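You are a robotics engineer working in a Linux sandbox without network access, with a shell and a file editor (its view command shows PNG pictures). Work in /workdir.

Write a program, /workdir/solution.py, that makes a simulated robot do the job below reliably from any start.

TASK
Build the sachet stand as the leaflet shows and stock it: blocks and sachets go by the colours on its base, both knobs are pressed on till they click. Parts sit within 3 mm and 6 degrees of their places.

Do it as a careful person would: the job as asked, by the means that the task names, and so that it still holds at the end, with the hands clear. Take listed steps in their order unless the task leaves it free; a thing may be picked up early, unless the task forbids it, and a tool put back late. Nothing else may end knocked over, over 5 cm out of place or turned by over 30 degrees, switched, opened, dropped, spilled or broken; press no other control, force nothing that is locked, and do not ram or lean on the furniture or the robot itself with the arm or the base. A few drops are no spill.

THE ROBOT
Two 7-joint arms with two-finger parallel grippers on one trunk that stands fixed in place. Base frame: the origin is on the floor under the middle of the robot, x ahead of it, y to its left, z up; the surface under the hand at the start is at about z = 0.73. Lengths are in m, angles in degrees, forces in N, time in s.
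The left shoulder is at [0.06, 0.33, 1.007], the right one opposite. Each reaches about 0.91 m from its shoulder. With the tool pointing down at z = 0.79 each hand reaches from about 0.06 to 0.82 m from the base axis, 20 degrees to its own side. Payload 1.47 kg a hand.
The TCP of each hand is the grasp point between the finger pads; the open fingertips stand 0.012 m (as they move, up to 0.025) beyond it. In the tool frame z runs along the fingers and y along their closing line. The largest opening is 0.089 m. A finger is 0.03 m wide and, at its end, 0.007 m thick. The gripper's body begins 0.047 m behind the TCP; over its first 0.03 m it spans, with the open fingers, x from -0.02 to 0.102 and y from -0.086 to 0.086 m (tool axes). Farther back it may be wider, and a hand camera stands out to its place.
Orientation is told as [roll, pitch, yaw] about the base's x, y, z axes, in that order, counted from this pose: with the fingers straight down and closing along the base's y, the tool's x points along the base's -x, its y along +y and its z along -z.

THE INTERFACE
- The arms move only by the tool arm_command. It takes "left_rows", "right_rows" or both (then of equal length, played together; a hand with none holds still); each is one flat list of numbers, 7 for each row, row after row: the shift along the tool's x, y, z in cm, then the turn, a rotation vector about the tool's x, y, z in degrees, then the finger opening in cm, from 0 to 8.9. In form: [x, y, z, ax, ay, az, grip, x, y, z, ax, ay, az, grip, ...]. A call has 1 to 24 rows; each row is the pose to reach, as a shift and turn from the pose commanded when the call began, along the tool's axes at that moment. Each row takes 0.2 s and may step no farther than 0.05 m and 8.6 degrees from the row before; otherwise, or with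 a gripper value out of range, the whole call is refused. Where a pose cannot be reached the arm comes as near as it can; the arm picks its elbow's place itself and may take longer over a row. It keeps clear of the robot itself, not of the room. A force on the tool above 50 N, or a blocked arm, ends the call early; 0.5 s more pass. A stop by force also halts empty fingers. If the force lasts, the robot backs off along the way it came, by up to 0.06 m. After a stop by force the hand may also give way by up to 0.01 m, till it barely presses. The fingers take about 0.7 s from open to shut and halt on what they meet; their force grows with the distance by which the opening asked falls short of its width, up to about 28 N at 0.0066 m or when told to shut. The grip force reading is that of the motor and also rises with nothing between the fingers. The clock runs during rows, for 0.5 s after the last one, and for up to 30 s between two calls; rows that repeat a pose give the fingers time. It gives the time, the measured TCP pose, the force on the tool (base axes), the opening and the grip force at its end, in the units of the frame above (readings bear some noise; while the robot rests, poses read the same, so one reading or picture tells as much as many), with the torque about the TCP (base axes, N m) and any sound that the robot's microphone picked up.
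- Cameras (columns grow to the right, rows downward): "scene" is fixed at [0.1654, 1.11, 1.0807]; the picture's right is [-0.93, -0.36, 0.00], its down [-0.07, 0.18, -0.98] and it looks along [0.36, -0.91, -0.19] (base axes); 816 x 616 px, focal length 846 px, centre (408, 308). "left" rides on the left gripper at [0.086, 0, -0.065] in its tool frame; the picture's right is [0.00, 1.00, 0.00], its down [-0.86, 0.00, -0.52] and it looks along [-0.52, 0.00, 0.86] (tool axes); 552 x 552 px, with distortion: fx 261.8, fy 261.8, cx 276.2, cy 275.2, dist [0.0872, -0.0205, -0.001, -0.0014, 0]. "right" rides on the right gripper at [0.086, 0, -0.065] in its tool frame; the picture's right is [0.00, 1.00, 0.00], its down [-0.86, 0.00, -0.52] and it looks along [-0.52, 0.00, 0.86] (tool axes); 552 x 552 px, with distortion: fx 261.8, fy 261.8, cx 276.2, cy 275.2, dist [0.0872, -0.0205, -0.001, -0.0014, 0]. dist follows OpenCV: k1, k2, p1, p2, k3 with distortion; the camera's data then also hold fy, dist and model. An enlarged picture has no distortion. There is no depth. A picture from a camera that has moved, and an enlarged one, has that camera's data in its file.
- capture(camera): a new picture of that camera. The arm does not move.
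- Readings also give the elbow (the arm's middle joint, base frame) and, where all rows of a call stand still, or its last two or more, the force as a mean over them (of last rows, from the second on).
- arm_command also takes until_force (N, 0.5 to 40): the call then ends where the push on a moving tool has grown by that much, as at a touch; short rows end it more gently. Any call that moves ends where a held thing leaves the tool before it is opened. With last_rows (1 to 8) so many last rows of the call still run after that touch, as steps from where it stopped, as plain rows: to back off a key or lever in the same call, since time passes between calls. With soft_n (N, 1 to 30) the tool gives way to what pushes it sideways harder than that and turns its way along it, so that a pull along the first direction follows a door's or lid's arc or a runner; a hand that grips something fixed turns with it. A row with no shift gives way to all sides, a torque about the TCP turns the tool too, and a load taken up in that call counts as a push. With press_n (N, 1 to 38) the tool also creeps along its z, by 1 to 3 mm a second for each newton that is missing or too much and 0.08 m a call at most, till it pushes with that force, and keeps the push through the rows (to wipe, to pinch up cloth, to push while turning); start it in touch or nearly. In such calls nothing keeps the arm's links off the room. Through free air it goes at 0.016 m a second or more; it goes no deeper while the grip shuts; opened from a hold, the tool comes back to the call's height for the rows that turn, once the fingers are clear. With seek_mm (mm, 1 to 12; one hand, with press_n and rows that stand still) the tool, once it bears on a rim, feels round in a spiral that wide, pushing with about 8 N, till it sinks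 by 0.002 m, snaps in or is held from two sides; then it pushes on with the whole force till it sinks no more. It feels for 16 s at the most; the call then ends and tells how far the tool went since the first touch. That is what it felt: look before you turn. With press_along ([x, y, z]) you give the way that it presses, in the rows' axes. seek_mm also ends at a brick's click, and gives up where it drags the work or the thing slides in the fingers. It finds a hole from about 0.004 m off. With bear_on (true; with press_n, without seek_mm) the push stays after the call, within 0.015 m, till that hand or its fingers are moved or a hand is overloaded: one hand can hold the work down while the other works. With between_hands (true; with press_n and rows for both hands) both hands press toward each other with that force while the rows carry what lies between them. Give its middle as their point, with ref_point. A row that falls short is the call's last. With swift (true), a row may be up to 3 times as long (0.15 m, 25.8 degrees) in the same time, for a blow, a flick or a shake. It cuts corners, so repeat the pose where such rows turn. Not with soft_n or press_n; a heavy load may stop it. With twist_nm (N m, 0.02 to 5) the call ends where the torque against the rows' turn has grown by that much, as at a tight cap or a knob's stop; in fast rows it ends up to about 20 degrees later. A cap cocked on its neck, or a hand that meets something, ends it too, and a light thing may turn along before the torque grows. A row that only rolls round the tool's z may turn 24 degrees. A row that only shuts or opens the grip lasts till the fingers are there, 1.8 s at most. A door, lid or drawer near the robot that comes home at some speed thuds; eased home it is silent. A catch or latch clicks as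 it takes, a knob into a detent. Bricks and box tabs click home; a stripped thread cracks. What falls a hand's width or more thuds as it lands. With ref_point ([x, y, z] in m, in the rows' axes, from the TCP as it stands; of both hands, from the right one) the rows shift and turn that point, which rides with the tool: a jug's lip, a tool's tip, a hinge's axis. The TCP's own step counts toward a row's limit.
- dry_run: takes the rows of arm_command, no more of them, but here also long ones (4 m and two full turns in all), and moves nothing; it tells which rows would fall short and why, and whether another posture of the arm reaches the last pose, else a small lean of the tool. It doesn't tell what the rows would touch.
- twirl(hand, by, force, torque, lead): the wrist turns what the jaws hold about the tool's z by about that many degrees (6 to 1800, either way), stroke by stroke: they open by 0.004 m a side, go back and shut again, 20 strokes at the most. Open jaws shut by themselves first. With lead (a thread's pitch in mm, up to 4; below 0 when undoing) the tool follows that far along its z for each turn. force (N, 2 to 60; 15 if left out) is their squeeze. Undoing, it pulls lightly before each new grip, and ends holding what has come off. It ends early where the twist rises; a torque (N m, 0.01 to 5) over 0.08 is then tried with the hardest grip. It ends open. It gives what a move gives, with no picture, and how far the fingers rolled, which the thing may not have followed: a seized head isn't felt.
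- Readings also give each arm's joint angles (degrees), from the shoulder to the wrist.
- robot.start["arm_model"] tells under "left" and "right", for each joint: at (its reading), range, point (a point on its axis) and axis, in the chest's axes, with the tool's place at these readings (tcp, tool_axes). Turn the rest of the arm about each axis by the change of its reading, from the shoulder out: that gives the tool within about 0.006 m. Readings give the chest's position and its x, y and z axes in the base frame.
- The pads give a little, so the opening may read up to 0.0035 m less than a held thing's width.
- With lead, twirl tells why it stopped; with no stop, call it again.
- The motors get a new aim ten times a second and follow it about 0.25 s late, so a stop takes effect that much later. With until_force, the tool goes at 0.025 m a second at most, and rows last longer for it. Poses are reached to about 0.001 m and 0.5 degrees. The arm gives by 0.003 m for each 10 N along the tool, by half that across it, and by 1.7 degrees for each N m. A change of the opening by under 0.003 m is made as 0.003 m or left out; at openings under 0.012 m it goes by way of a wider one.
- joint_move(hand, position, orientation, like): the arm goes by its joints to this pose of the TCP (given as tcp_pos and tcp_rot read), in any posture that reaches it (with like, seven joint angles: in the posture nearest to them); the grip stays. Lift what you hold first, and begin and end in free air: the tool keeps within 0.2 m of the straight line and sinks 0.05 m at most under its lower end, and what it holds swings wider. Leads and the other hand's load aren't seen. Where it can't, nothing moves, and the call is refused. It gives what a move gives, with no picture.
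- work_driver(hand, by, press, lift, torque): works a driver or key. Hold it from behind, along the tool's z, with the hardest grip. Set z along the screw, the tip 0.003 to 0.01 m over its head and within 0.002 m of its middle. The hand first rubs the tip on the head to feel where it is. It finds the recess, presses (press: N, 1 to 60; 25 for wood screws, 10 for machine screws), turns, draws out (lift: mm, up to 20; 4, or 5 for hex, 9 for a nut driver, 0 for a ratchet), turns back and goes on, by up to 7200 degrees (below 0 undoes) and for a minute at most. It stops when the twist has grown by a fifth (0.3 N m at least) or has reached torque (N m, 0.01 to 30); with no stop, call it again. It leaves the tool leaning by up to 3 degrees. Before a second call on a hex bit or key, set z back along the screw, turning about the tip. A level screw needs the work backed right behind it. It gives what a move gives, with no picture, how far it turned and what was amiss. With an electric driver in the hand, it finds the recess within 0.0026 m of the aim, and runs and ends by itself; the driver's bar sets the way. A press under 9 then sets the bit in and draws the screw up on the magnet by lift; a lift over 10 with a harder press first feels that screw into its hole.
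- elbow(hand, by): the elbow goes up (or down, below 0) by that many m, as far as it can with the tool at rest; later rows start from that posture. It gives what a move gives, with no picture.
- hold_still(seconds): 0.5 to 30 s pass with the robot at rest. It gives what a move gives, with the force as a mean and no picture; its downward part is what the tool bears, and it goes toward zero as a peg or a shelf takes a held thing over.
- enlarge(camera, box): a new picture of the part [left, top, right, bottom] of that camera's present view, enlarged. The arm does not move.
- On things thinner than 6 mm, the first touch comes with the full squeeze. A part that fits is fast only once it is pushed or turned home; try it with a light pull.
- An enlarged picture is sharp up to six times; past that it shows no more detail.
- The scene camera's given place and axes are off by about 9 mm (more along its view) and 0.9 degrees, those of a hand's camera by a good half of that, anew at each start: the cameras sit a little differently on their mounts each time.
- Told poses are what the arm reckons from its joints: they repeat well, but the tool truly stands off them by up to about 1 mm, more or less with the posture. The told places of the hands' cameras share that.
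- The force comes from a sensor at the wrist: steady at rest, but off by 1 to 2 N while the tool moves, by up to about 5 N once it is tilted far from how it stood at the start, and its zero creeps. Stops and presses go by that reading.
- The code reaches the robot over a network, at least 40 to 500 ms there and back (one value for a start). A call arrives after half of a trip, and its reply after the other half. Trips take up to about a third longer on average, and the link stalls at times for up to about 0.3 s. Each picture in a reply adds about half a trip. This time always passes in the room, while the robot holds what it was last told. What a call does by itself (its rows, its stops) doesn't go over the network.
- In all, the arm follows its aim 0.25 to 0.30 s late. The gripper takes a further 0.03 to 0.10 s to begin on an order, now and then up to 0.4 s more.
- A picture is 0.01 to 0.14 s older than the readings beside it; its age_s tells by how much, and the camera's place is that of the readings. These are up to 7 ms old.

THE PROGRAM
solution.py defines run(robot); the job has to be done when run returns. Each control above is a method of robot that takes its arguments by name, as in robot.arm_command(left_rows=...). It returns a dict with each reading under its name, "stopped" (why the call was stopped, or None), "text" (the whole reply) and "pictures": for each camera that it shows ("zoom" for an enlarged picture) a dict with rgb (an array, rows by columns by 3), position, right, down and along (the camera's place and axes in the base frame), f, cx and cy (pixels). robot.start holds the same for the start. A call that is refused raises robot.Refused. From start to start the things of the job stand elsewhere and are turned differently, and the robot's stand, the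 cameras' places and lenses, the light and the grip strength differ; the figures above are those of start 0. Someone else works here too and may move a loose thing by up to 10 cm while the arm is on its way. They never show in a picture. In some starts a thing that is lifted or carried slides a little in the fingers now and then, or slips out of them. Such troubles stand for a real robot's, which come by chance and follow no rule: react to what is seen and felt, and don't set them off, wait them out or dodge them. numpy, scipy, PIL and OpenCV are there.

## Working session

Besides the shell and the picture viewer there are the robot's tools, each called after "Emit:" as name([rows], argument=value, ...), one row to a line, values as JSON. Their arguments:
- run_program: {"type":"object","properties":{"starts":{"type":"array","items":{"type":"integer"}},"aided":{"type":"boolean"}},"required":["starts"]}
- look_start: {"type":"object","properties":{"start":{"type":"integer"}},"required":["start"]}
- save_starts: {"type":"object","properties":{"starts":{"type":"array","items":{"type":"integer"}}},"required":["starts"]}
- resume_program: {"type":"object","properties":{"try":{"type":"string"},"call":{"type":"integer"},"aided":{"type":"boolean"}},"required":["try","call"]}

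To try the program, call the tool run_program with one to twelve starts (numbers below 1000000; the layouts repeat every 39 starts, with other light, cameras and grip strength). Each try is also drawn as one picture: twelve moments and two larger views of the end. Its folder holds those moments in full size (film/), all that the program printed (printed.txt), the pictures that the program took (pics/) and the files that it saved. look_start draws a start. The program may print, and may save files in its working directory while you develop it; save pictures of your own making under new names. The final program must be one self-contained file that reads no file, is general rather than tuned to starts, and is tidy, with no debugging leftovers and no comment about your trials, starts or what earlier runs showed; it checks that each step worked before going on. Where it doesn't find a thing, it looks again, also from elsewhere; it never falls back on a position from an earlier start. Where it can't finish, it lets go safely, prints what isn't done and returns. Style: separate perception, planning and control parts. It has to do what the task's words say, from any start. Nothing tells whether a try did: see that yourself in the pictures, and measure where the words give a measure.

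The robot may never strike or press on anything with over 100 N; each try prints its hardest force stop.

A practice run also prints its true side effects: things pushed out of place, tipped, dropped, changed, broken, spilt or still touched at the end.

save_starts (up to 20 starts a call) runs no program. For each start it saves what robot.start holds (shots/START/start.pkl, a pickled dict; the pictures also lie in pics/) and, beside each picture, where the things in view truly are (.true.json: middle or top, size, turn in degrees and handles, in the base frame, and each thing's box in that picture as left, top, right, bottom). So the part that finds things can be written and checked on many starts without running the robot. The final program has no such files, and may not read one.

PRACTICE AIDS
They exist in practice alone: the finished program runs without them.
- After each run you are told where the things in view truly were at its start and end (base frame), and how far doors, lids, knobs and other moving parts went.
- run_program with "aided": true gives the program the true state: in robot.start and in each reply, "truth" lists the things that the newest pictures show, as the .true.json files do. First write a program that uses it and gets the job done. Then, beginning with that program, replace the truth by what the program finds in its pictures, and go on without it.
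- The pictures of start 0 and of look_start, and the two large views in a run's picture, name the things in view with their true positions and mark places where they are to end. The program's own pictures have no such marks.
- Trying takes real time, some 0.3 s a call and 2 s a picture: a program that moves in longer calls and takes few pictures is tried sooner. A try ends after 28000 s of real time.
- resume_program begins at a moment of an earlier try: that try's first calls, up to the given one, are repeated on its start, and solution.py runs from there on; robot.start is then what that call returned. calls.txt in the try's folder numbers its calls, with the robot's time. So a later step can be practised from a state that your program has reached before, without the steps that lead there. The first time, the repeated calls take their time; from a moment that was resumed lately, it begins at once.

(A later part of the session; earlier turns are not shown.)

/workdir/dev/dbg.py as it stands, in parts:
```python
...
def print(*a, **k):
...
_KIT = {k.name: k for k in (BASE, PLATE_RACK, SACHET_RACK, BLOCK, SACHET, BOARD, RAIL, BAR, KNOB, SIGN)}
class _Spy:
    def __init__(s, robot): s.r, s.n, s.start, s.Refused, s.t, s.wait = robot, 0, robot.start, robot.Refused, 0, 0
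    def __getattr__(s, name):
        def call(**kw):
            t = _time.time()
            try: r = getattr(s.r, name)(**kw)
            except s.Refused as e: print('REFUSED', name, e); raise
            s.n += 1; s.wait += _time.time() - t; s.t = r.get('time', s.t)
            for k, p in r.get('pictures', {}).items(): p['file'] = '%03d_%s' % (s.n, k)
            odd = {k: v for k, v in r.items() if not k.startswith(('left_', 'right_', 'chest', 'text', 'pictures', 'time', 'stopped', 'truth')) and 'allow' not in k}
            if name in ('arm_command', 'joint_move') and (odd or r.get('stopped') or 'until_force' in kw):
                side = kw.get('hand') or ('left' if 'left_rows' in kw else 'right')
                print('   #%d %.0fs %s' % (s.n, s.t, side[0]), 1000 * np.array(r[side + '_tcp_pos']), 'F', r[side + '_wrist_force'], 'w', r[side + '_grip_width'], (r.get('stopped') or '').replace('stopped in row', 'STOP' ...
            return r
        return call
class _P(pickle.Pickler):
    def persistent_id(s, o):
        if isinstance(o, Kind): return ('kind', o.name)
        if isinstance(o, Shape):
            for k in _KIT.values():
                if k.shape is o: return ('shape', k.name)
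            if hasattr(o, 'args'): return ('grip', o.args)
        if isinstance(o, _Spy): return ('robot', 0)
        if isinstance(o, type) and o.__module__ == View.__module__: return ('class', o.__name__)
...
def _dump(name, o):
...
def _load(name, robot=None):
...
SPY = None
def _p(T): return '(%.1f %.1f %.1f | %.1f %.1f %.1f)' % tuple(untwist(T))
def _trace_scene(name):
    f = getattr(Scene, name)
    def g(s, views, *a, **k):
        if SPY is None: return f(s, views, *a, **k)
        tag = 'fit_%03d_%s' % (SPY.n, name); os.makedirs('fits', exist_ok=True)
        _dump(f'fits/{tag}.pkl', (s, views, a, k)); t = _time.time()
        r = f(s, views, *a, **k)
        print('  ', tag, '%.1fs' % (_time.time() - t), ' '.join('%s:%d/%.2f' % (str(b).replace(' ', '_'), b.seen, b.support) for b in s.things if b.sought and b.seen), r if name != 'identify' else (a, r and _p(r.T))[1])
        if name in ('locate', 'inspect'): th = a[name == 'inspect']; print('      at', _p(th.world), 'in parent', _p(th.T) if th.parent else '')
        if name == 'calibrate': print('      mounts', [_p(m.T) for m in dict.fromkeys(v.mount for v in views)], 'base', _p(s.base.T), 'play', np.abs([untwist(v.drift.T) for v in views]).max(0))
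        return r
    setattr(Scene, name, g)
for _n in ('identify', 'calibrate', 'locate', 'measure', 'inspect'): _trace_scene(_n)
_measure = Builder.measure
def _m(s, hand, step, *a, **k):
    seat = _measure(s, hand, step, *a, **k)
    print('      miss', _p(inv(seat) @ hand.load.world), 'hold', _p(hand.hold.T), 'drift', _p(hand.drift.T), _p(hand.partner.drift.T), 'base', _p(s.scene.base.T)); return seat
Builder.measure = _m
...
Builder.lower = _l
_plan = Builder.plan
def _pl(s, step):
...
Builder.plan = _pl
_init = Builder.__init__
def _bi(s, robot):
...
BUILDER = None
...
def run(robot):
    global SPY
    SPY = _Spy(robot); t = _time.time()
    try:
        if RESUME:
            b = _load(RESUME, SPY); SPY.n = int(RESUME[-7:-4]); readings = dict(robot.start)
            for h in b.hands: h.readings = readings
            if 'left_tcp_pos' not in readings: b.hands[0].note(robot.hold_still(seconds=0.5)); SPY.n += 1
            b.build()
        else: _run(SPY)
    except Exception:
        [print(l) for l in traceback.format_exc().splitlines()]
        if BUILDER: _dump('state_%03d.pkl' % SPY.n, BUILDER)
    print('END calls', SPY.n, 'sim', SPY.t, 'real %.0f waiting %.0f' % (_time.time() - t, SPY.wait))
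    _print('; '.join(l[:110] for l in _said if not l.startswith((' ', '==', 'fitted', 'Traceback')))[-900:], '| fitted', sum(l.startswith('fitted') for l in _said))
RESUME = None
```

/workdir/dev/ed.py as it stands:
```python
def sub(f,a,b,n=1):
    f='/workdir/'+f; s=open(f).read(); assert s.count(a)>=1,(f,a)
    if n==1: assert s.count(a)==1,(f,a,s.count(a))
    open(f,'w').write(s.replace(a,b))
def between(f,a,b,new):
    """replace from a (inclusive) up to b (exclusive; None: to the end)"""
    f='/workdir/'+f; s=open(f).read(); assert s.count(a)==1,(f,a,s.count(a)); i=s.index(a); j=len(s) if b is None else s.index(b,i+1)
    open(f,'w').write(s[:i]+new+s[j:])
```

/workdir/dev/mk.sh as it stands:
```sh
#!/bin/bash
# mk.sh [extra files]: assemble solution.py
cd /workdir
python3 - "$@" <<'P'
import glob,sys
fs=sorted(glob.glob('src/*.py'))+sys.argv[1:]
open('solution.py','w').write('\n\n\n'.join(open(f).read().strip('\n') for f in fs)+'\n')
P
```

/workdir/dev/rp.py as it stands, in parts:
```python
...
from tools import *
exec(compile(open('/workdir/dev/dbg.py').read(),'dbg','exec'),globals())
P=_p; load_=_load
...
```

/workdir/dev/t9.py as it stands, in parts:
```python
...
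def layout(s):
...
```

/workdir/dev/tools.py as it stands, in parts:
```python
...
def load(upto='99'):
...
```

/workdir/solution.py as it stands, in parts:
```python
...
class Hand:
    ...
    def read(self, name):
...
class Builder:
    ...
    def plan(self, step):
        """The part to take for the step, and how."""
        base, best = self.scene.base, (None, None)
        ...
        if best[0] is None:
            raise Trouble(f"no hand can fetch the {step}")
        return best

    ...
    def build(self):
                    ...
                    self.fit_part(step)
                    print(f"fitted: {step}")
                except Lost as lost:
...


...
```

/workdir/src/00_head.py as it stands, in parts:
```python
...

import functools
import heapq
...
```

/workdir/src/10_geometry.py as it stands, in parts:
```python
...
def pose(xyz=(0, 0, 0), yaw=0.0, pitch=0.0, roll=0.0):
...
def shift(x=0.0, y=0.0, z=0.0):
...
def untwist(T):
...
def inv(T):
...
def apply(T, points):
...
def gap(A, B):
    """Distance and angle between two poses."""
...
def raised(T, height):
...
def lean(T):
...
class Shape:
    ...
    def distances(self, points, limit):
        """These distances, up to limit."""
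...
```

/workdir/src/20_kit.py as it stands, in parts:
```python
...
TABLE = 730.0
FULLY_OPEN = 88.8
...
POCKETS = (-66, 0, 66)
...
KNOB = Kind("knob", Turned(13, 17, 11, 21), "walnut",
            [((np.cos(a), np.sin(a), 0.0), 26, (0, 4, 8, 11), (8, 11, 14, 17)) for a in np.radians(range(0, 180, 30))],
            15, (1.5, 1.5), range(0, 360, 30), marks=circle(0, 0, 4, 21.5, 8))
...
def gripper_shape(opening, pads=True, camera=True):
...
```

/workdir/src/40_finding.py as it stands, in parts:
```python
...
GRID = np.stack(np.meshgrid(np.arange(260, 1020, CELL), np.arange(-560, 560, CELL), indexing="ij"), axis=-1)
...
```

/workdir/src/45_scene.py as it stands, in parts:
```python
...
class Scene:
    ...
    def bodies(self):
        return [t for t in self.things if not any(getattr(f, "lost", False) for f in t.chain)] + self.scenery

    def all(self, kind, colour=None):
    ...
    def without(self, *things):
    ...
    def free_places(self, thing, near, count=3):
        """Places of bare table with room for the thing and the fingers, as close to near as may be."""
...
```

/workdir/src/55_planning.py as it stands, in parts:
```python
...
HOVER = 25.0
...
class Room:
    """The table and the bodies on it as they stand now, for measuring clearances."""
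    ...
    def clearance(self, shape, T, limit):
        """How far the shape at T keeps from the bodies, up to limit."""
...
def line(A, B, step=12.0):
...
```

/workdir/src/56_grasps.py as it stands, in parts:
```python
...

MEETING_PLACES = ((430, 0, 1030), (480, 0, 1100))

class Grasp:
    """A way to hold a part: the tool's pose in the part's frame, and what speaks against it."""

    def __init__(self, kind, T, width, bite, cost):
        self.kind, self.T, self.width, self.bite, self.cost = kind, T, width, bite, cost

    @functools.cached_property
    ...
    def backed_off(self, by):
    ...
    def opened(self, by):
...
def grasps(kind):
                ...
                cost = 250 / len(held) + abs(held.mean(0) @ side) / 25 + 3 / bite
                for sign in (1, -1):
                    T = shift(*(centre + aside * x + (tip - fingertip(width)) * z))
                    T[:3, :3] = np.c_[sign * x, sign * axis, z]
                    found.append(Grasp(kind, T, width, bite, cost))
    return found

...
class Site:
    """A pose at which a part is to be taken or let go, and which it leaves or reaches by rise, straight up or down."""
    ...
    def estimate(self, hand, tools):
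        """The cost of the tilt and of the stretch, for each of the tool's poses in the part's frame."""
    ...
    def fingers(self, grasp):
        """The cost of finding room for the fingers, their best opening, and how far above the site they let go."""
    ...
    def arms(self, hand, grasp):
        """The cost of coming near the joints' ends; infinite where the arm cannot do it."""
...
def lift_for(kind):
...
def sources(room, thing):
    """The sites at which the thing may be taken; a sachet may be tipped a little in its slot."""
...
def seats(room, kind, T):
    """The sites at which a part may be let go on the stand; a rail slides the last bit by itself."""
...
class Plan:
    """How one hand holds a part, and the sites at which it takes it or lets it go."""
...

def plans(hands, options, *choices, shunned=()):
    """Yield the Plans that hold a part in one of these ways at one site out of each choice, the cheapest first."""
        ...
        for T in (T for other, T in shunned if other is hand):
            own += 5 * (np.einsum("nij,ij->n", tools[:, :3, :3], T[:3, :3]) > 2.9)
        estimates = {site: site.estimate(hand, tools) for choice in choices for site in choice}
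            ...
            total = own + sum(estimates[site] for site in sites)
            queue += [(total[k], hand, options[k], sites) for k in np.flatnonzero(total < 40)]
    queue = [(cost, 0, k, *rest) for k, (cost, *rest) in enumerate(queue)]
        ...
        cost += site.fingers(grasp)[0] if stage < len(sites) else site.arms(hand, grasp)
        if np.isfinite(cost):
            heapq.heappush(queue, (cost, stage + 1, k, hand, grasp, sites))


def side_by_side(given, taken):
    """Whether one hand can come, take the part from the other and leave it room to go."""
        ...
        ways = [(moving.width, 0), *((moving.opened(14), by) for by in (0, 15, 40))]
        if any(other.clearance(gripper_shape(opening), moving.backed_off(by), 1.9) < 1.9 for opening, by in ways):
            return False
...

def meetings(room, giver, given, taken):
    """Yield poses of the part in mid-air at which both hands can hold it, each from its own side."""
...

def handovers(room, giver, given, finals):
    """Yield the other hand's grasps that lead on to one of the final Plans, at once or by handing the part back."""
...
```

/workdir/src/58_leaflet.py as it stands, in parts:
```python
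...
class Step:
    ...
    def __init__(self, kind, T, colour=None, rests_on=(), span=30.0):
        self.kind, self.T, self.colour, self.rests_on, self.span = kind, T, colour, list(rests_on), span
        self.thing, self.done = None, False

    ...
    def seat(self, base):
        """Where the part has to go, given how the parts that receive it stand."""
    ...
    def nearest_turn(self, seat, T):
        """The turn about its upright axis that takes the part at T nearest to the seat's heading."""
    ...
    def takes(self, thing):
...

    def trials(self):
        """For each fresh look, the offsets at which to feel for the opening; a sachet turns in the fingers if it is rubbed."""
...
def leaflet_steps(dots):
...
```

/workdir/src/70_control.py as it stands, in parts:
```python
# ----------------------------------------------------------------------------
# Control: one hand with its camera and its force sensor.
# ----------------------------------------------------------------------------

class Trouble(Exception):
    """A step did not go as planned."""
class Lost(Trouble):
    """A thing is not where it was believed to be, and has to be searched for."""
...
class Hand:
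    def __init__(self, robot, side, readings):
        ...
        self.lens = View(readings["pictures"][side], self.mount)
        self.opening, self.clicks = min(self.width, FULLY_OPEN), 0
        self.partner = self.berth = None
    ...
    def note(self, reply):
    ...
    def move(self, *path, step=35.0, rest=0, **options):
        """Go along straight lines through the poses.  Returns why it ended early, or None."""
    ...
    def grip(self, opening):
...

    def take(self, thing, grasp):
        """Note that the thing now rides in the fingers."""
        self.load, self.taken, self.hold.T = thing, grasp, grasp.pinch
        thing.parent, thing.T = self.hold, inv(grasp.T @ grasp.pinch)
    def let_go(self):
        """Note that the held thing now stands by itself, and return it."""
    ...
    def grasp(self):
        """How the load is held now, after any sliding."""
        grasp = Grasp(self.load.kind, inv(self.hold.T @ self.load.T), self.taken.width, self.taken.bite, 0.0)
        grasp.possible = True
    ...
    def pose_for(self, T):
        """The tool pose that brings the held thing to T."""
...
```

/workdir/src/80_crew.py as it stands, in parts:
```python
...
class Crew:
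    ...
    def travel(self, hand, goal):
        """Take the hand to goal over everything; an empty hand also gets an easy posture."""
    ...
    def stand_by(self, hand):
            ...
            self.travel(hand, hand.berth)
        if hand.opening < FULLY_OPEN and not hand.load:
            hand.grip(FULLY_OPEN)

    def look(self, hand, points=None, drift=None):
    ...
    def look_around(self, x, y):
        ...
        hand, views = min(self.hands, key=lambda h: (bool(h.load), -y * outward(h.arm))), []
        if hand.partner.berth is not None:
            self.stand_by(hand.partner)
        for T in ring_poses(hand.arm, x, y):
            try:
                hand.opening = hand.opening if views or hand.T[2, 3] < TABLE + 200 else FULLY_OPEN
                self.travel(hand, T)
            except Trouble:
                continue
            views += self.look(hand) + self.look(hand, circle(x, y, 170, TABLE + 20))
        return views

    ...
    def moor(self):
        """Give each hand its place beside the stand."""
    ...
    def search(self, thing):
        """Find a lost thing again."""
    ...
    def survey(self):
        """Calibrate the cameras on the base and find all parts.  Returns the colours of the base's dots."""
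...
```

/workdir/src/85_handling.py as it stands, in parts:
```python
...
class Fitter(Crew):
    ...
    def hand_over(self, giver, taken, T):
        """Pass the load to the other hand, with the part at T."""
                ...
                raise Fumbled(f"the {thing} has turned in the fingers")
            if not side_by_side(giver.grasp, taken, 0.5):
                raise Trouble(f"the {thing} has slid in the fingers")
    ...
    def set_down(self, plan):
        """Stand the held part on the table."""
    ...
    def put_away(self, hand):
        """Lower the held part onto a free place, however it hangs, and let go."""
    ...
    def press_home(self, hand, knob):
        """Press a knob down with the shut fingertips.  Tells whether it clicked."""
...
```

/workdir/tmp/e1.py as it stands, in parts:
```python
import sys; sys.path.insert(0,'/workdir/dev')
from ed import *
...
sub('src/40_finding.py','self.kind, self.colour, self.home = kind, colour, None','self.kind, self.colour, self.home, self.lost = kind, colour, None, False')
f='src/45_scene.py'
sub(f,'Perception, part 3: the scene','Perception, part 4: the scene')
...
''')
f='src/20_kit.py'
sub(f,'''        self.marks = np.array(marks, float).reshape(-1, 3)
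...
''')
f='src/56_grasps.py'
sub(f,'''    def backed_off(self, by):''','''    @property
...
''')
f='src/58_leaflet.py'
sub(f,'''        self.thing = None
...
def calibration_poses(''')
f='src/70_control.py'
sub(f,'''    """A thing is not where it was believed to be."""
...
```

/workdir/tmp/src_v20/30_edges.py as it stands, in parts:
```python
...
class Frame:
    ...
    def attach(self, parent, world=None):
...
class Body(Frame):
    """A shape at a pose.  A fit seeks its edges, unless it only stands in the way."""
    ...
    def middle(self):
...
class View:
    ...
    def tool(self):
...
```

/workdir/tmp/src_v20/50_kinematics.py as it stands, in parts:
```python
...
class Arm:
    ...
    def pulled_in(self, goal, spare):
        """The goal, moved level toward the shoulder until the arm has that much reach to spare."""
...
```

```bash
cd /workdir && cat > src/90_task.py <<'EOF'
# ----------------------------------------------------------------------------
# The job: what to do next.
# ----------------------------------------------------------------------------

class Builder(Fitter):
    def __init__(self, robot):
        super().__init__(robot)
        self.steps, self.tried = [], []

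    def outlook(self, thing, T):
        """What it will cost to fit the thing from T when its turn has come."""
        scene, kind, costs = self.scene, thing.kind, []
        for k, step in enumerate(self.steps):
            if step.takes(thing) and not step.thing:
                built = [Body(s.kind.shape, scene.base.T @ s.T) for s in self.steps[:k]]
                room = Room([b for b in scene.bodies if b in scene.scenery or not b.kind.grips] + built)
                plan = next(plans(self.hands, grasps(kind), [Site(room, T, lift_for(kind), Site.TAKING)],
                                  seats(room, kind, scene.base.T @ step.T)), None)
                costs.append(plan.cost if plan else np.inf)
        return max(costs)

    def stopovers(self, thing, below=np.inf):
        """Sites on the table where the thing can stand and be fitted from at a cost below the given one."""
        room, sites = Room(self.scene.without(thing)), []
        for place in self.scene.free_places(thing, (450, thing.middle[1]), 6) if thing.kind.stands else ():
            for yaw in (0, 90) if thing.kind is not KNOB and len(sites) < 8 else (0,) * (len(sites) < 24):
                cost = self.outlook(thing, place @ pose(yaw=yaw))
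                sites += [Site(room, place @ pose(yaw=yaw + turn), 20, Site.LEAVING, cost / 2)
                          for turn in thing.kind.turns if cost < below]
        return sites

    def first_plan(self, thing, *sites, limit=FAIR):
        """The cheapest Plan that takes the thing from where it is to one of the sites, or None."""
        return next(plans(self.hands, grasps(thing.kind), sources(Room(self.scene.without(thing)), thing), *sites,
                          shunned=self.tried, limit=limit), None)

    def fetch_far_knob(self):
        """Pick up a knob that the finished frame would bar the way to.  Tells whether there was one."""
        for knob in sorted(self.scene.all(KNOB), key=lambda k: k.middle[0]):
            cost = self.outlook(knob, knob.world)
            plan = self.first_plan(knob, self.stopovers(knob, cost - 2), limit=LAST_RESORT) if cost > 7 else None
            if plan:
                self.pick(knob, plan)
                return True
        return False

    def fetch(self, step, loose):
        """Pick up a part for the step: one that has fallen first, and by the simplest way that leads to its seat."""
        def goals(thing):
            return seats(Room(self.scene.without(thing)), step.kind, step.seat(self.scene.base))

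        def by_handover(thing):
            room = Room(self.scene.without(thing))
            holds = varied(plans(self.hands, grasps(step.kind), sources(room, thing), shunned=self.tried, limit=LAST_RESORT))
            return passing(room, holds, goals(thing))[0]

        ways = (lambda thing: self.first_plan(thing, goals(thing)),
                lambda thing: self.first_plan(thing, self.stopovers(thing)),
                by_handover,
                lambda thing: self.first_plan(thing, goals(thing), limit=LAST_RESORT))
        for things, way in itertools.product(([t for t in loose if t.parent is None], [t for t in loose if t.parent]), ways):
            options = [(plan, thing) for thing in things if (plan := way(thing))]
            if options:
                plan, thing = min(options, key=lambda option: option[0].cost)
                self.tried.append((plan.hand, plan.grasp.T))
                return self.pick(thing, plan)
        raise Stuck(f"no hand can fetch the {step}")

    def deliver(self, hand, step):
        """Fit the held part if this hold allows it; otherwise get a better hold."""
        thing, grasp = hand.load, hand.grasp
        room = Room(self.scene.without(thing))
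        goals = seats(room, step.kind, step.seat(self.scene.base)) if step.takes(thing) else []
        direct = list(plans([hand], [grasp], goals, limit=LAST_RESORT))
        fair = [plan for plan in direct if plan.cost < FAIR]
        if fair:
            return self.insert(step, next((p for p in fair if self.way(hand, hover(hand, p.sites[0]))), fair[0]))
        stopover = next(plans([hand], [grasp], self.stopovers(thing), limit=LAST_RESORT), None)
        if stopover:
            return self.set_down(stopover)
        hold, taken, meeting = passing(room, [Plan(hand, grasp, (), 0.0)], goals)
        if hold:
            return self.hand_over(hand, taken, meeting)
        return self.insert(step, direct[0]) if direct else self.put_away(hand)

    def fasten(self, step):
        """Press the step's knob home, with the hand that has set it on if that is still there."""
        knob = step.thing
        hand = min(self.hands, key=lambda h: gap(h.T, knob.world)[0])
        if gap(hand.T, knob.world)[0] > 80:
            plan = self.first_plan(knob, limit=LAST_RESORT)
            if plan is None:
                raise Stuck("no hand can press the knob")
            hand = plan.hand
            self.stand_by(hand.partner)
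            self.travel(hand, knob.world @ plan.grasp.backed_off(plan.grasp.bite + 14))
        step.presses += 1
        step.done = self.press_home(hand, knob) or step.presses == 3
        if step.presses == 3:
            print("a knob is pressed on, but no click was heard")

    def advance(self, step):
        """Do the next thing that the step calls for."""
        base = self.scene.base
        lost = next((t for t in self.scene.things if t.lost), None)
        holder = next((hand for hand in self.hands if hand.load), None)
        loose = [t for t in self.scene.things if step.takes(t) and t.parent is not base]
        seated = next((t for t in loose if step.seated(base, t)), None)
        if lost:
            self.search(lost)
        elif holder and holder.setbacks >= 3:
            self.put_away(holder)
        elif holder:
            self.deliver(holder, step)
        elif step.thing:
            self.fasten(step)
        elif seated:
            step.accept(base, seated)
        elif not (step is self.steps[len(POCKETS)] and self.fetch_far_knob()):
            self.fetch(step, loose)

    def carry_out(self, step):
        self.tried = []
        for _ in range(40):
            try:
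                self.advance(step)
            except Trouble as trouble:
                print(trouble)
                for hand in self.hands:
                    hand.setbacks += 1
            if step.done:
                return print(f"fitted: {step}")
        raise Stuck(f"the {step} will not be fitted")

    def build(self):
        self.steps = self.steps or leaflet_steps(self.survey())
        for step in self.steps:
            if not step.done:
                self.carry_out(step)

    def stand_clear(self):
        """Let go of what is still held, and take both hands away from the work."""
        for hand in self.hands:
            for _ in range(3):
                with contextlib.suppress(Trouble):
                    if hand.load:
                        self.put_away(hand)
                    self.stand_by(hand)
                    break


def run(robot):
    builder = Builder(robot)
    try:
        builder.build()
    except (Stuck, Trouble, robot.Refused) as reason:
        left = ", ".join(str(step) for step in builder.steps if not step.done)
        print(f"Stopped: {reason}.  Not done: {left or 'the whole stand'}.")
    builder.stand_clear()
EOF
cat > tmp/e2.py <<'EOF'
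import sys; sys.path.insert(0,'/workdir/dev')
from ed import *
sub('src/00_head.py','import functools','import contextlib\nimport functools')
f='src/45_scene.py'
sub(f,'[t for t in self.things if not any(getattr(f, "lost", False) for f in t.chain)] + self.scenery','[t for t in self.things if not (t.lost and t.kind.grips)] + self.scenery')
f='src/56_grasps.py'
sub(f,'''MEETING_PLACES = (''','''FAIR, LAST_RESORT = 14.0, 40.0
MEETING_PLACES = (''')
sub(f,'def plans(hands, options, *choices, shunned=()):','def plans(hands, options, *choices, shunned=(), limit=FAIR):')
sub(f,'own += 5 * (','own += 1.5 * (')
sub(f,'np.flatnonzero(total < 40)','np.flatnonzero(total < limit)')
sub(f,'''        if np.isfinite(cost):
            heapq''','''        if cost < limit:
            heapq''')
sub(f,'def side_by_side(given, taken):','''def varied(found, count=30):
    """The first of the Plans that differ in the hand or in how it holds the part."""
    kept = []
    for plan in itertools.islice(found, 600):
        if all(plan.hand is not other.hand or max(gap(plan.grasp.T, other.grasp.T)) > 14 for other in kept):
            kept.append(plan)
    return kept[:count]


def side_by_side(given, taken, margin=1.9):''')
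sub(f,'moving.backed_off(by), 1.9) < 1.9 for','moving.backed_off(by), margin) < margin for')
between(f,'def handovers(',None,'''def passing(room, holds, goals):
    """The best way from one of the holds to one of the goals through the other hand: (hold, its grasp, meeting place).

    Where the other hand cannot take the part so as to fit it, it takes it so that the first hand can take it back.
    """
    if not holds:
        return None, None, None
    kind, hands = holds[0].grasp.kind, [holds[0].hand, holds[0].hand.partner]
    finals = varied(plans(hands, grasps(kind), goals), 80)

    def at_once(hold):
        return ((plan.cost, plan.grasp) for plan in finals if plan.hand is not hold.hand)

    def and_back(hold):
        own = [plan for plan in finals if plan.hand is hold.hand][:8]
        for taken in sorted(grasps(kind), key=lambda g: g.cost)[:1500] if own else ():
            if taken.possible and side_by_side(hold.grasp, taken):
                yield from ((taken.cost + last.cost, taken) for last in own if side_by_side(taken, last.grasp)
                            and next(meetings(room, hold.hand, last.grasp, taken), None) is not None)

    for way, count in ((at_once, 8), (and_back, 2)):
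        found = []
        for hold in holds:
            options = ((hold.cost + cost, hold, taken, T) for cost, taken in way(hold) if side_by_side(hold.grasp, taken)
                       for T in meetings(room, hold.hand, hold.grasp, taken))
            found += itertools.islice(options, int(len(found) < count))
        if found:
            return min(found, key=lambda option: option[0])[1:]
    return None, None, None


def hover(hand, site):
    """The tool's pose with its load well above a seat."""
    return hand.arm.pulled_in(hand.pose_for(raised(site.T, hand.load.kind.entry + HOVER)), 8)
''')
f='src/58_leaflet.py'
sub(f,'self.thing, self.done = None, False','self.thing, self.done, self.presses = None, False, 0')
sub(f,'''    def trials(self):''','''    def accept(self, base, thing):
        """Make the thing a part of the stand."""
        thing.attach(base)
        thing.home = self.T @ self.nearest_turn(self.T, thing.T)
        self.thing, self.done = thing, self.kind is not KNOB

    def trials(self):''')
f='src/70_control.py'
sub(f,'# Control: one hand','# Control, part 1: one hand')
sub(f,'''class Trouble(Exception):''','''class Stuck(Exception):
    """The job cannot be finished."""


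class Trouble(Exception):''')
sub(f,'self.opening, self.clicks = min(self.width, FULLY_OPEN), 0','self.opening, self.clicks, self.setbacks = min(self.width, FULLY_OPEN), 0, 0')
sub(f,'self.load, self.taken, self.hold.T = thing, grasp, grasp.pinch','self.load, self.taken, self.hold.T, self.setbacks = thing, grasp, grasp.pinch, 0')
f='src/80_crew.py'
sub(f,'''                hand.opening = hand.opening if views or hand.T[2, 3] < TABLE + 200 else FULLY_OPEN
                self.travel(hand, T)
            except Trouble:
                continue
''','''                self.travel(hand, T)
            except Trouble:
                continue
            hand.open()
''')
sub(f,'''        if hand.opening < FULLY_OPEN and not hand.load:
            hand.grip(FULLY_OPEN)
''','''        hand.open()
''')
sub(f,'''        if hand.partner.berth is not None:
            self.stand_by(hand.partner)
''','''        self.stand_by(hand.partner)
''')
f='src/70_control.py'
sub(f,'''    def take(self''','''    def open(self):
        """Open empty fingers wide, out of the camera's way."""
        if self.opening < FULLY_OPEN and not self.load:
            self.grip(FULLY_OPEN)

    def take(self''')
sub('src/85_handling.py','Fumbled','Trouble',2)
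f='dev/dbg.py'
between(f,'_plan = Builder.plan','_init = Builder','''def _g(g): return 'w%d bite %.0f at (%.0f %.0f %.0f) z(%.2f %.2f %.2f)' % (g.width, g.bite, *g.T[:3, 3], *g.T[:3, 2])
_adv = Builder.advance
def _a(s, step):
    _dump('state_%03d.pkl' % SPY.n, s); s._t = _time.time(); s._step = step; _adv(s, step)
Builder.advance = _a
_pick = Builder.pick
def _pk(s, thing, p):
    print('== #%d %.0fs' % (SPY.n, SPY.t), thing, p.hand.side, 'tilt %d' % round(180 - lean(p.sites[0].T @ p.grasp.T)), _g(p.grasp), 'open %.0f cost %.1f sites %d (%.1fs)' % (p.sites[0].fingers(p.grasp)[1], p.cost, len(p.sites), _time.time() - s._t))
    _pick(s, thing, p); k = s.steps.index(s._step)
    if k in DROPS and k not in _dropped and s._step.takes(thing): _dropped.add(k); _drop(s, p.hand, k)
Builder.pick = _pk
DROPS, _dropped = (), set()
def _drop(s, hand, k):
    """practice only: let the part fall on its way"""
    r = np.random.default_rng(int(1e4 * abs(s.scene.base.T[0, 3])) % 100000 + k)
    room = Room(s.scene.without(hand.load))
    p = next(plans([hand], [hand.grasp], seats(room, s._step.kind, s._step.seat(s.scene.base)), limit=40), None)
    path = p and s.way(hand, hover(hand, p.sites[0]))
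    if not path: return
    poses = [hand.aim]
    for T in path: poses += line(poses[-1], T, 35)
    n = min(len(poses), int(r.integers(2, 7)))
    hand.move(*poses[1:n])
    rows = []
    for T in (poses[n:n + 2] + [poses[-1]] * 2)[:2]:
        v = untwist(inv(hand.aim) @ T); rows += [*(v[:3] / 10), *v[3:], min(88.8, hand.width + 30) / 10]
    print('   DROP at', _p(hand.load.world))
    hand.note(hand.robot.arm_command(**{hand.side + '_rows': [float(v) for v in rows]})); hand.aim = hand.T
    hand.opening = min(88.8, hand.width)
    raise Lost(hand.let_go(), 'was dropped for practice')
def _note(name, text):
    f = getattr(Builder, name)
    def g(s, *a):
        print('-- #%d %.0fs' % (SPY.n, SPY.t), name, text(*a), '(%.1fs)' % (_time.time() - s._t)); return f(s, *a)
    setattr(Builder, name, g)
_note('insert', lambda step, p: '%s tilt %d open/drop %s cost %.1f' % (p.hand.side, round(180 - lean(p.sites[0].T @ p.grasp.T)), p.sites[0].fingers(p.grasp)[1:], p.cost))
_note('hand_over', lambda h, g, T: '%s gives %s, taken %s at %s' % (h.side, _g(h.grasp), _g(g), _p(T)))
_note('set_down', lambda p: _p(p.sites[0].T))
_note('put_away', lambda h: h.side)
_note('search', lambda t: '%s from %s' % (t, t.middle))
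''')
sub(f,"for _n in ('identify', 'calibrate', 'locate', 'measure', 'inspect')","for _n in ('identify', 'calibrate', 'locate', 'measure', 'inspect', 'recover', 'gauge')")
sub(f,"if name in ('locate', 'inspect'):","if name == 'gauge': print('      hold', _p(inv(HOLD0(a[0])) @ a[0].parent.T), 'drift', _p(a[0].parent.parent.T))\n        if name == 'recover' and SPY.truth: print('      truth', [(t['name'], np.round(1000 * np.array(t['centre']), 1).tolist(), {k: v for k, v in t.items() if k not in ('name', 'centre', 'box', 'size')}) for t in SPY.truth if 'centre' in t and np.linalg.norm(1000 * np.array(t['centre']) - a[0].middle) < 25], 'middle', a[0].middle)\n        if name in ('locate', 'inspect', 'recover'):")
sub(f,"def _trace_scene(name):","def HOLD0(thing): return next(h.taken.pinch for h in BUILDER.hands if h.load is thing)\ndef _trace_scene(name):")
sub(f,"'hold', _p(hand.hold.T)","'hold', _p(inv(hand.taken.pinch) @ hand.hold.T)")
sub(f,"s.n += 1; s.wait +=","s.truth = r.get('truth') or s.truth; s.n += 1; s.wait +=")
sub(f,"class _Spy:\n","class _Spy:\n    truth = None\n")
sub(f,"_dump(f'fits/{tag}.pkl', (s, views, a, k)); t = _time.time()","_dump(f'fits/{tag}.pkl', (s, views, a, k)); t = _time.time()\n        if name == 'recover': pickle.dump(SPY.truth, open(f'fits/truth_{SPY.n:03d}.pkl', 'wb'))")
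sub(f,"    global SPY\n","    global SPY, BUILDER\n")
sub(f,"b = _load(RESUME, SPY);","BUILDER = b = _load(RESUME, SPY); _dropped.update(range(sum(s.done for s in b.steps) + (not REDROP)));")
sub(f,"            b.build()\n","            b.build(); b.stand_clear()\n")
sub(f,"RESUME = None","RESUME, REDROP = None, False")
sub(f,"(' ', '==', 'fitted', 'Traceback')","(' ', '==', '--', 'fitted', 'Traceback')")
sub(f,"        if isinstance(o, _Spy)","        if isinstance(o, Grasp) and 0: pass\n        if isinstance(o, _Spy)")
EOF
python3 tmp/e2.py && cat > dev/t10.py <<'EOF'
"""offline: plan the way from fallen poses"""
from t9 import *
def builder(s):
    d=pickle.load(open(f'shots/{s}/start.pkl','rb'))
    class R: start=d
    b=Builder(R); base,things=layout(s); b.scene.things=things; b.moor(); b.steps=leaflet_steps(['green','red','blue'])
    b.scene.bare=(GRID[...,0]>400)&(GRID[...,0]<800)&(np.abs(GRID[...,1])<420)
    return b
def g_(g): return 'w%d bite %.0f at (%.0f %.0f %.0f) z(%.2f %.2f %.2f)' % (g.width, g.bite, *g.T[:3, 3], *g.T[:3, 2])
def flat(kind,R,x,y,yaw):
    T=pose(yaw=yaw)@R; T=shift(x,y,0)@shift(*-apply(T,kind.shape.middle))@T
    return raised(T,TABLE-apply(T,kind.shape.corners)[:,2].min())
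def simulate(b,k,T):
    base=b.scene.base
    for s in b.steps[:k]:
        if not s.thing:
            t=next(t for t in b.scene.things if s.takes(t) and t.parent is not base); t.attach(None,base.T@s.T); s.accept(base,t); s.done=True
    step=b.steps[k]; th=next(t for t in b.scene.things if step.takes(t) and t.parent is not base); old=(th.parent,th.world); th.attach(None,T)
    if b.scene and Room(b.scene.without(th)).clearance(th.shape,T,1)<0: th.attach(*old); return ['occupied']
    log=[]; done=[]
    def pick(thing,p): log.append('pick%s %s tilt %d %s [%.1f]'%('' if thing is th else ' OTHER',p.hand.side[0],180-lean(p.sites[0].T@p.grasp.T),g_(p.grasp),p.cost)); p.hand.tool.T=raised(p.sites[0].T,20)@p.grasp.T; p.hand.take(thing,p.grasp); done.extend([1]*(thing is not th))
    def insert(step,p): log.append('insert %s tilt %d [%.1f]'%(p.hand.side[0],180-lean(p.sites[0].T@p.grasp.T),p.cost)); done.append(1)
    def ho(h,g,M): log.append('hand %s at %s'%(g_(g),M[:3,3].round())); h.partner.tool.T=M@g.T; h.partner.take(h.let_go(),g)
    def sd(p): log.append('set down %s tilt %d'%(p.sites[0].T[:2,3].round(),180-lean(p.sites[0].T@p.grasp.T))); p.hand.let_go().attach(None,p.sites[0].T)
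    def pa(h): log.append('PUT AWAY'); done.append(1)
    b.pick,b.insert,b.hand_over,b.set_down,b.put_away=pick,insert,ho,sd,pa; b.way=lambda *a:True; b.tried=[]
    try:
        for _ in range(7):
            t=time.time(); h=next((h for h in b.hands if h.load),None)
            b.deliver(h,step) if h else b.fetch(step,[th]); log[-1]+=' (%.0fs)'%(time.time()-t)
            if done: break
    except Stuck as e: log.append('STUCK (%.0fs)'%(time.time()-t))
    for h in b.hands:
        if h.load: h.let_go()
    th.attach(*old); return log
if __name__=='__main__':
    b=builder(int(sys.argv[1])); X,Y,Z=pose(roll=90),pose(pitch=90),pose(roll=180)
    cases=[(2,'side',X,(470,-170)),(2,'end',Y,(470,-170)),(2,'down',Z,(470,-170)),(4,'flat',X,(470,-130)),(4,'flat',X,(740,-300)),(9,'flat',X,(440,180)),(11,'flat',X,(440,100)),(13,'side',X,(450,60)),(13,'down',Z,(450,60)),(14,'side',X,(480,-130)),(14,'down',Z,(480,-130)),(16,'flat',X,(470,150))]
    for k,name,R,(x,y) in cases:
        if len(sys.argv)>2 and str(k) not in sys.argv[2:]: continue
        for yaw in (80,) if k in(11,13) else (20,110):
            print(b.steps[k],name,yaw,'|',' > '.join(simulate(b,k,flat(b.steps[k].kind,R,x,y,yaw))),flush=True)
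EOF
cat py; timeout 560 ./py dev/t10.py 0
```

```text
#!/bin/bash
cd /workdir; PYTHONPATH=/workdir/dev:$PYTHONPATH exec python3 "$@"
blue block side 20 | pick r tilt 0 w36 bite 14 at (0 36 18) z(0.00 -1.00 0.00) [0.9] (6s) > hand w74 bite 26 at (0 0 27) z(0.00 0.00 -1.00) at [ 444.   -1. 1005.] (4s) > insert l tilt 0 [0.4] (0s)
blue block side 110 | occupied
blue block end 20 | pick r tilt 30 w52 bite 14 at (-37 0 51) z(0.87 -0.00 -0.50) [13.7] (1s) > insert r tilt 59 [5.2] (0s)
blue block end 110 | pick l tilt 50 w52 bite 14 at (-2 0 51) z(0.64 -0.00 -0.77) [8.2] (0s) > insert l tilt 40 [3.4] (0s)
blue block down 20 | pick r tilt 0 w52 bite 26 at (-20 0 4) z(-0.00 0.00 1.00) [1.3] (6s) > hand w74 bite 26 at (0 0 27) z(0.00 0.00 -1.00) at [ 420.  -15. 1028.] (4s) > insert l tilt 0 [0.4] (0s)
blue block down 110 | pick r tilt 0 w52 bite 26 at (0 0 4) z(-0.00 0.00 1.00) [0.5] (5s) > hand w74 bite 26 at (0 0 27) z(0.00 0.00 -1.00) at [ 430.  -15. 1030.] (4s) > insert l tilt 0 [0.4] (0s)
green sachet flat 20 | pick r tilt 0 w65 bite 2 at (0 17 65) z(0.00 -1.00 0.00) [10.2] (3s) > hand w6 bite 28 at (0 0 79) z(-0.00 0.00 -1.00) at [459. -44. 981.] (2s) > insert l tilt 0 [0.5] (0s)
green sachet flat 110 | pick r tilt 0 w65 bite 2 at (0 17 17) z(0.00 -1.00 0.00) [10.2] (3s) > hand w6 bite 28 at (0 0 79) z(-0.00 0.00 -1.00) at [449. -31. 998.] (2s) > insert l tilt 0 [0.5] (0s)
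green sachet flat 20 | pick r tilt 0 w65 bite 2 at (0 17 29) z(0.00 -1.00 0.00) [11.2] (3s) > hand w6 bite 28 at (0 0 79) z(-0.00 0.00 -1.00) at [451. -35. 994.] (2s) > insert l tilt 0 [0.5] (0s)
green sachet flat 110 | pick r tilt 0 w65 bite 2 at (0 17 41) z(0.00 -1.00 0.00) [11.5] (3s) > hand w6 bite 28 at (0 0 79) z(-0.00 0.00 -1.00) at [454. -38. 990.] (2s) > insert l tilt 0 [0.5] (0s)
end board flat 20 | occupied
end board flat 110 | occupied
side rail flat 80 | occupied
top bar side 80 | pick l tilt 0 w12 bite 22 at (0 18 6) z(0.00 -1.00 0.00) [0.6] (3s) > hand w30 bite 10 at (34 0 27) z(-0.09 0.00 -1.00) at [ 427.    8. 1006.] (2s) > insert r tilt 5 [0.4] (0s)
top bar down 80 | pick r tilt 0 w30 bite 10 at (-16 0 -14) z(-0.00 0.00 1.00) [1.8] (4s) > hand w30 bite 10 at (32 0 26) z(-0.00 0.00 -1.00) at [ 432.   -7. 1023.] (2s) > insert l tilt 0 [0.2] (0s)
knob side 20 | pick r tilt 30 w26 bite 8 at (0 17 28) z(-0.00 -0.87 -0.50) [9.4] (1s) > insert r tilt 59 [4.7] (0s)
knob side 110 | STUCK (54s)
knob down 20 | STUCK (55s)
knob down 110 | STUCK (55s)
sign flat 20 | occupied
sign flat 110 | pick l tilt 0 w47 bite 3 at (14 22 24) z(0.00 -1.00 0.00) [4.5] (3s) > hand w4 bite 26 at (-29 0 47) z(0.17 -0.00 -0.98) at [ 446.   19. 1001.] (2s) > insert r tilt 10 [0.4] (0s)
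```

```bash
cd /workdir && cat > tmp/e3.py <<'EOF'
import sys; sys.path.insert(0,'/workdir/dev')
from ed import *
f='src/56_grasps.py'
sub('src/20_kit.py','26, (0, 4, 8, 11), (8, 11, 14, 17))','26, (0, 4, 8, 11, 16), (8, 11, 14, 17))')
sub(f,'''    def __init__(self, kind, T, width, bite, cost):
        self.kind, self.T, self.width, self.bite, self.cost = kind, T, width, bite, cost
''','''    def __init__(self, kind, T, width, bite, cost=0.0, style=None):
        self.kind, self.T, self.width, self.bite, self.cost, self.style = kind, T, width, bite, cost, style
''')
sub(f,'''                for sign in (1, -1):
                    T = shift''','''                for sign in (1, -1) if abs(held.mean(0) @ x - aside) < 11.5 else ():
                    T = shift''')
sub(f,'found.append(Grasp(kind, T, width, bite, cost))','found.append(Grasp(kind, T, width, bite, cost, (width, bite, aside, round(angle / 0.5))))')
between(f,'def plans(','def meetings(','''def plans(hands, options, *choices, shunned=(), limit=FAIR, varied=False):
    """Yield the Plans that hold a part in one of these ways at one site out of each choice, the cheapest first.

    The hands and orientations in shunned cost more; with varied, each hand comes with each style of grasp only once.
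    """
    tools, queue, styles = np.array([g.T for g in options]), [], set()
    for hand in hands:
        own = np.array([g.cost for g in options])
        for T in (T for other, T in shunned if other is hand):
            own += 1.5 * (np.einsum("nij,ij->n", tools[:, :3, :3], T[:3, :3]) > 2.9)
        estimates = {site: site.estimate(hand, tools) for choice in choices for site in choice}
        for sites in itertools.product(*choices):
            total = own + sum(estimates[site] for site in sites)
            queue += [(total[k], hand, options[k], sites) for k in np.flatnonzero(total < limit)]
    queue = [(cost, 0, k, *rest) for k, (cost, *rest) in enumerate(queue)]
    heapq.heapify(queue)
    while queue:
        cost, stage, k, hand, grasp, sites = heapq.heappop(queue)
        if varied and (hand, grasp.style) in styles:
            continue
        if stage == 2 * len(sites):
            styles.add((hand, grasp.style))
            yield Plan(hand, grasp, sites, cost)
            continue
        site = sites[stage % len(sites)]
        cost += site.fingers(grasp)[0] if stage < len(sites) else site.arms(hand, grasp)
        if cost < limit:
            heapq.heappush(queue, (cost, stage + 1, k, hand, grasp, sites))


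def elbow_room(given, taken):
    """How far the grippers keep apart, up to 8, while one hand comes and takes a part and the other goes."""
    least = 8.0
    for still, moving in ((given, taken), (taken, given)):
        other = Room([Body(gripper_shape(still.width), still.T)])
        for opening, by in [(moving.width, 0), *((moving.opened(14), by) for by in (0, 15, 40))]:
            least = other.clearance(gripper_shape(opening), moving.backed_off(by), least) if least > 0 else least
    return least


def takers(given, options):
    """Yield the options that leave the two grippers room, each with the cost of their closeness."""
    other, back = gripper_shape(given.width), inv(given.T)
    for start in range(0, len(options), 200):
        batch = options[start:start + 200]
        corners = np.array([apply(back @ g.T, gripper_shape(g.width).corners) for g in batch])
        apart = other.distances(corners.reshape(-1, 3), 2.0).reshape(len(batch), -1).min(1) >= 1.9
        for taken in itertools.compress(batch, apart):
            if taken.possible and (room := elbow_room(given, taken)) >= 1.9:
                yield taken, (8 - room) ** 2 / 12


''')
between(f,'def passing(','def hover(','''class Passing:
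    """Plans how a part gets to one of the goals by way of the other hand."""

    def __init__(self, room, hands, kind, goals):
        self.room, self.goals = room, goals
        self.any = sorted(grasps(kind), key=lambda g: g.cost)
        own, tools = np.array([g.cost for g in self.any]), np.array([g.T for g in self.any])
        costs = {hand: own + np.min([site.estimate(hand, tools) for site in goals], axis=0) for hand in hands}
        self.final = {hand: [self.any[k] for k in np.argsort(cost) if cost[k] < FAIR] for hand, cost in costs.items()}

    def offers(self, giver, given, twice):
        """Yield (cost, the other hand's grasp, the meeting place); with twice that hand has to give the part back."""
        taker = giver.partner
        for taken, cost in itertools.islice(takers(given, self.any if twice else self.final[taker]), 8 if twice else 150):
            if twice:
                onward = next((taken.cost + back[0] for back in self.offers(taker, taken, False)), None)
            else:
                onward = next((plan.cost for plan in plans([taker], [taken], self.goals)), None)
            for T in itertools.islice(meetings(self.room, giver, given, taken), onward is not None):
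                yield cost + onward, taken, T

    def best(self, holds):
        """The best of the Plans to begin with, the other hand's grasp and the meeting place; or None."""
        holds = list(itertools.islice(holds, 150))
        for twice, count in ((False, 150), (True, 20)):
            least, best = np.inf, None
            for hold in holds[:count]:
                for cost, taken, T in itertools.islice(self.offers(hold.hand, hold.grasp, twice), 5 * (hold.cost + 1 < least)):
                    if hold.cost + cost < least:
                        least, best = hold.cost + cost, (hold, taken, T)
            if best:
                return best
        return None


''')
sub('src/70_control.py','self.taken.width, self.taken.bite, 0.0)','self.taken.width, self.taken.bite)')
sub('src/85_handling.py','if not side_by_side(giver.grasp, taken, 0.5):','if elbow_room(giver.grasp, taken) < 0.5:')
f='src/90_task.py'
between(f,'''            holds = varied(''','''        ways = (''','''            holds = plans(self.hands, grasps(step.kind), sources(room, thing), shunned=self.tried, limit=LAST_RESORT, varied=True)
            best = Passing(room, self.hands, step.kind, goals(thing)).best(holds)
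            return best and best[0]

''')
sub(f,'''        hold, taken, meeting = passing(room, [Plan(hand, grasp, (), 0.0)], goals)
        if hold:
            return self.hand_over(hand, taken, meeting)
''','''        handover = goals and Passing(room, self.hands, step.kind, goals).best([Plan(hand, grasp, (), 0.0)])
        if handover:
            return self.hand_over(hand, *handover[1:])
''')
sub('dev/t10.py',"(9,'flat',X,(440,180)),(11,'flat',X,(440,100))","(9,'flat',X,(430,-170)),(9,'flat',X,(600,440)),(11,'flat',X,(410,100))")
EOF
python3 tmp/e3.py; timeout 580 ./py dev/t10.py 0
```

```text
blue block side 20 | pick r tilt 0 w36 bite 14 at (0 36 18) z(0.00 -1.00 0.00) [0.9] (3s) > hand w74 bite 26 at (0 0 27) z(0.00 0.00 -1.00) at [ 444.   -1. 1005.] (1s) > insert l tilt 0 [0.4] (0s)
blue block side 110 | occupied
blue block end 20 | pick r tilt 30 w52 bite 14 at (-37 0 51) z(0.87 -0.00 -0.50) [13.7] (1s) > insert r tilt 59 [5.2] (0s)
blue block end 110 | pick l tilt 50 w52 bite 14 at (-2 0 51) z(0.64 -0.00 -0.77) [8.2] (0s) > insert l tilt 40 [3.4] (0s)
blue block down 20 | pick r tilt 0 w52 bite 26 at (-20 0 4) z(-0.00 0.00 1.00) [1.3] (4s) > hand w74 bite 26 at (0 0 27) z(0.00 0.00 -1.00) at [ 440.  -15. 1032.] (1s) > insert l tilt 0 [0.4] (0s)
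blue block down 110 | pick r tilt 0 w52 bite 26 at (0 0 4) z(-0.00 0.00 1.00) [0.5] (2s) > hand w74 bite 26 at (0 0 27) z(0.00 0.00 -1.00) at [ 430.  -15. 1030.] (1s) > insert l tilt 0 [0.4] (0s)
green sachet flat 20 | pick r tilt 0 w65 bite 2 at (0 17 65) z(0.00 -1.00 0.00) [10.2] (1s) > hand w6 bite 28 at (0 0 79) z(-0.00 0.00 -1.00) at [458. -44. 980.] (0s) > insert l tilt 0 [0.5] (0s)
green sachet flat 110 | pick r tilt 0 w65 bite 2 at (0 17 17) z(0.00 -1.00 0.00) [10.2] (1s) > hand w6 bite 23 at (0 0 84) z(-0.00 0.00 -1.00) at [449. -34. 997.] (0s) > insert l tilt 0 [0.4] (0s)
green sachet flat 20 | pick r tilt 0 w65 bite 2 at (0 17 29) z(0.00 -1.00 0.00) [11.2] (0s) > hand w6 bite 28 at (0 0 79) z(-0.00 0.00 -1.00) at [451. -35. 994.] (0s) > insert l tilt 0 [0.5] (0s)
green sachet flat 110 | pick r tilt 0 w65 bite 2 at (0 17 41) z(0.00 -1.00 0.00) [11.5] (1s) > hand w6 bite 28 at (0 0 79) z(-0.00 0.00 -1.00) at [453. -38. 989.] (0s) > insert l tilt 0 [0.5] (0s)Traceback (most recent call last):
  File "/workdir/dev/t10.py", line 42, in <module>
    print(b.steps[k],name,yaw,'|',' > '.join(simulate(b,k,flat(b.steps[k].kind,R,x,y,yaw))),flush=True)
                                             ~~~~~~~~^^^^^^^^^^^^^^^^^^^^^^^^^^^^^^^^^^^^^
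  File "/workdir/dev/t10.py", line 30, in simulate
    b.deliver(h,step) if h else b.fetch(step,[th]); log[-1]+=' (%.0fs)'%(time.time()-t)
                                ~~~~~~~^^^^^^^^^^^
  File "src", line 2310, in fetch
  File "src", line 2302, in by_handover
  File "src", line 1635, in best
  File "src", line 1621, in offers
  File "src", line 1582, in takers
ValueError: setting an array element with a sequence. The requested array has an inhomogeneous shape after 1 dimensions. The detected shape was (200,) + inhomogeneous part.
```

```bash
cd /workdir && sed -i 's/corners = np.array(\[apply(back @ g.T, gripper_shape(g.width).corners) for g in batch\])/corners = np.array([apply(back @ g.T, np.resize(gripper_shape(g.width).corners, (96, 3))) for g in batch])/' src/56_grasps.py && timeout 580 ./py dev/t10.py 0 9 11 13 14 16
```

```text
end board flat 20 | pick r tilt 0 w14 bite 5 at (0 23 154) z(0.00 -1.00 0.00) [2.9] (2s) > hand w6 bite 30 at (35 0 75) z(-0.77 0.00 -0.64) at [391. -22. 923.] (0s) > insert l tilt 50 [3.4] (0s)
end board flat 110 | pick r tilt 0 w14 bite 5 at (0 23 154) z(0.00 -1.00 0.00) [2.9] (1s) > hand w6 bite 30 at (35 0 75) z(-0.77 0.00 -0.64) at [391. -22. 923.] (0s) > insert l tilt 50 [3.4] (0s)
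end board flat 20 | occupied
end board flat 110 | pick l tilt 0 w14 bite 5 at (0 23 154) z(0.00 -1.00 0.00) [3.1] (1s) > hand w6 bite 30 at (35 0 75) z(-0.77 0.00 -0.64) at [ 542.   22. 1012.] (0s) > insert r tilt 50 [3.5] (0s)
side rail flat 80 | occupied
top bar side 80 | pick r tilt 15 w12 bite 22 at (-39 22 6) z(0.26 -0.97 0.00) [2.4] (3s) > hand w30 bite 10 at (0 0 26) z(-0.00 0.00 -1.00) at [ 427.    2. 1003.] (0s) > insert l tilt 0 [0.3] (0s)
top bar down 80 | pick r tilt 0 w30 bite 10 at (-16 0 -14) z(-0.00 0.00 1.00) [1.8] (4s) > hand w30 bite 10 at (32 0 26) z(-0.00 0.00 -1.00) at [ 432.   -7. 1023.] (0s) > insert l tilt 0 [0.2] (0s)
knob side 20 | pick r tilt 30 w26 bite 8 at (0 17 28) z(-0.00 -0.87 -0.50) [9.4] (1s) > insert r tilt 59 [4.7] (0s)
knob side 110 | pick r tilt 0 w26 bite 8 at (0 21 -2) z(0.00 -1.00 0.00) [2.9] (66s) > hand w26 bite 8 at (6 -0 37) z(-0.57 0.00 -0.82) at [ 433.   -5. 1010.] (33s) > insert l tilt 35 [1.4] (0s)
knob down 20 | pick r tilt 15 w26 bite 14 at (-1 0 -11) z(0.26 -0.00 0.97) [2.5] (71s) > hand w26 bite 11 at (0 -0 35) z(-0.00 -0.42 -0.91) at [ 427.  -11. 1029.] (34s) > insert l tilt 25 [0.8] (0s)
knob down 110 | pick r tilt 30 w26 bite 17 at (0 -2 -10) z(0.00 0.50 0.87) [2.8] (74s) > hand w26 bite 11 at (-0 0 35) z(-0.42 0.00 -0.91) at [ 435.  -12. 1031.] (33s) > insert l tilt 25 [0.8] (0s)
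sign flat 20 | occupied
sign flat 110 | pick l tilt 0 w47 bite 3 at (14 22 24) z(0.00 -1.00 0.00) [4.5] (1s) > hand w4 bite 26 at (-26 0 46) z(0.09 -0.00 -1.00) at [ 447.   18. 1002.] (0s) > insert r tilt 5 [0.4] (0s)
```

```bash
cd /workdir && cat > tmp/e4.py <<'EOF'
import sys; sys.path.insert(0,'/workdir/dev')
from ed import *
f='dev/dbg.py'
sub(f,"def _a(s, step):\n","LAST = 99\ndef _a(s, step):\n    if s.steps.index(step) > LAST: raise Stuck('enough')\n")
EOF
python3 tmp/e4.py; echo "DROPS, LAST = range(17), 4" > tmp/opt.py; dev/mk.sh dev/dbg.py tmp/opt.py; python3 -m pyflakes solution.py 2>/dev/null | head; python3 -c "import ast;ast.parse(open('solution.py').read())"
```

```text
(no output)
```

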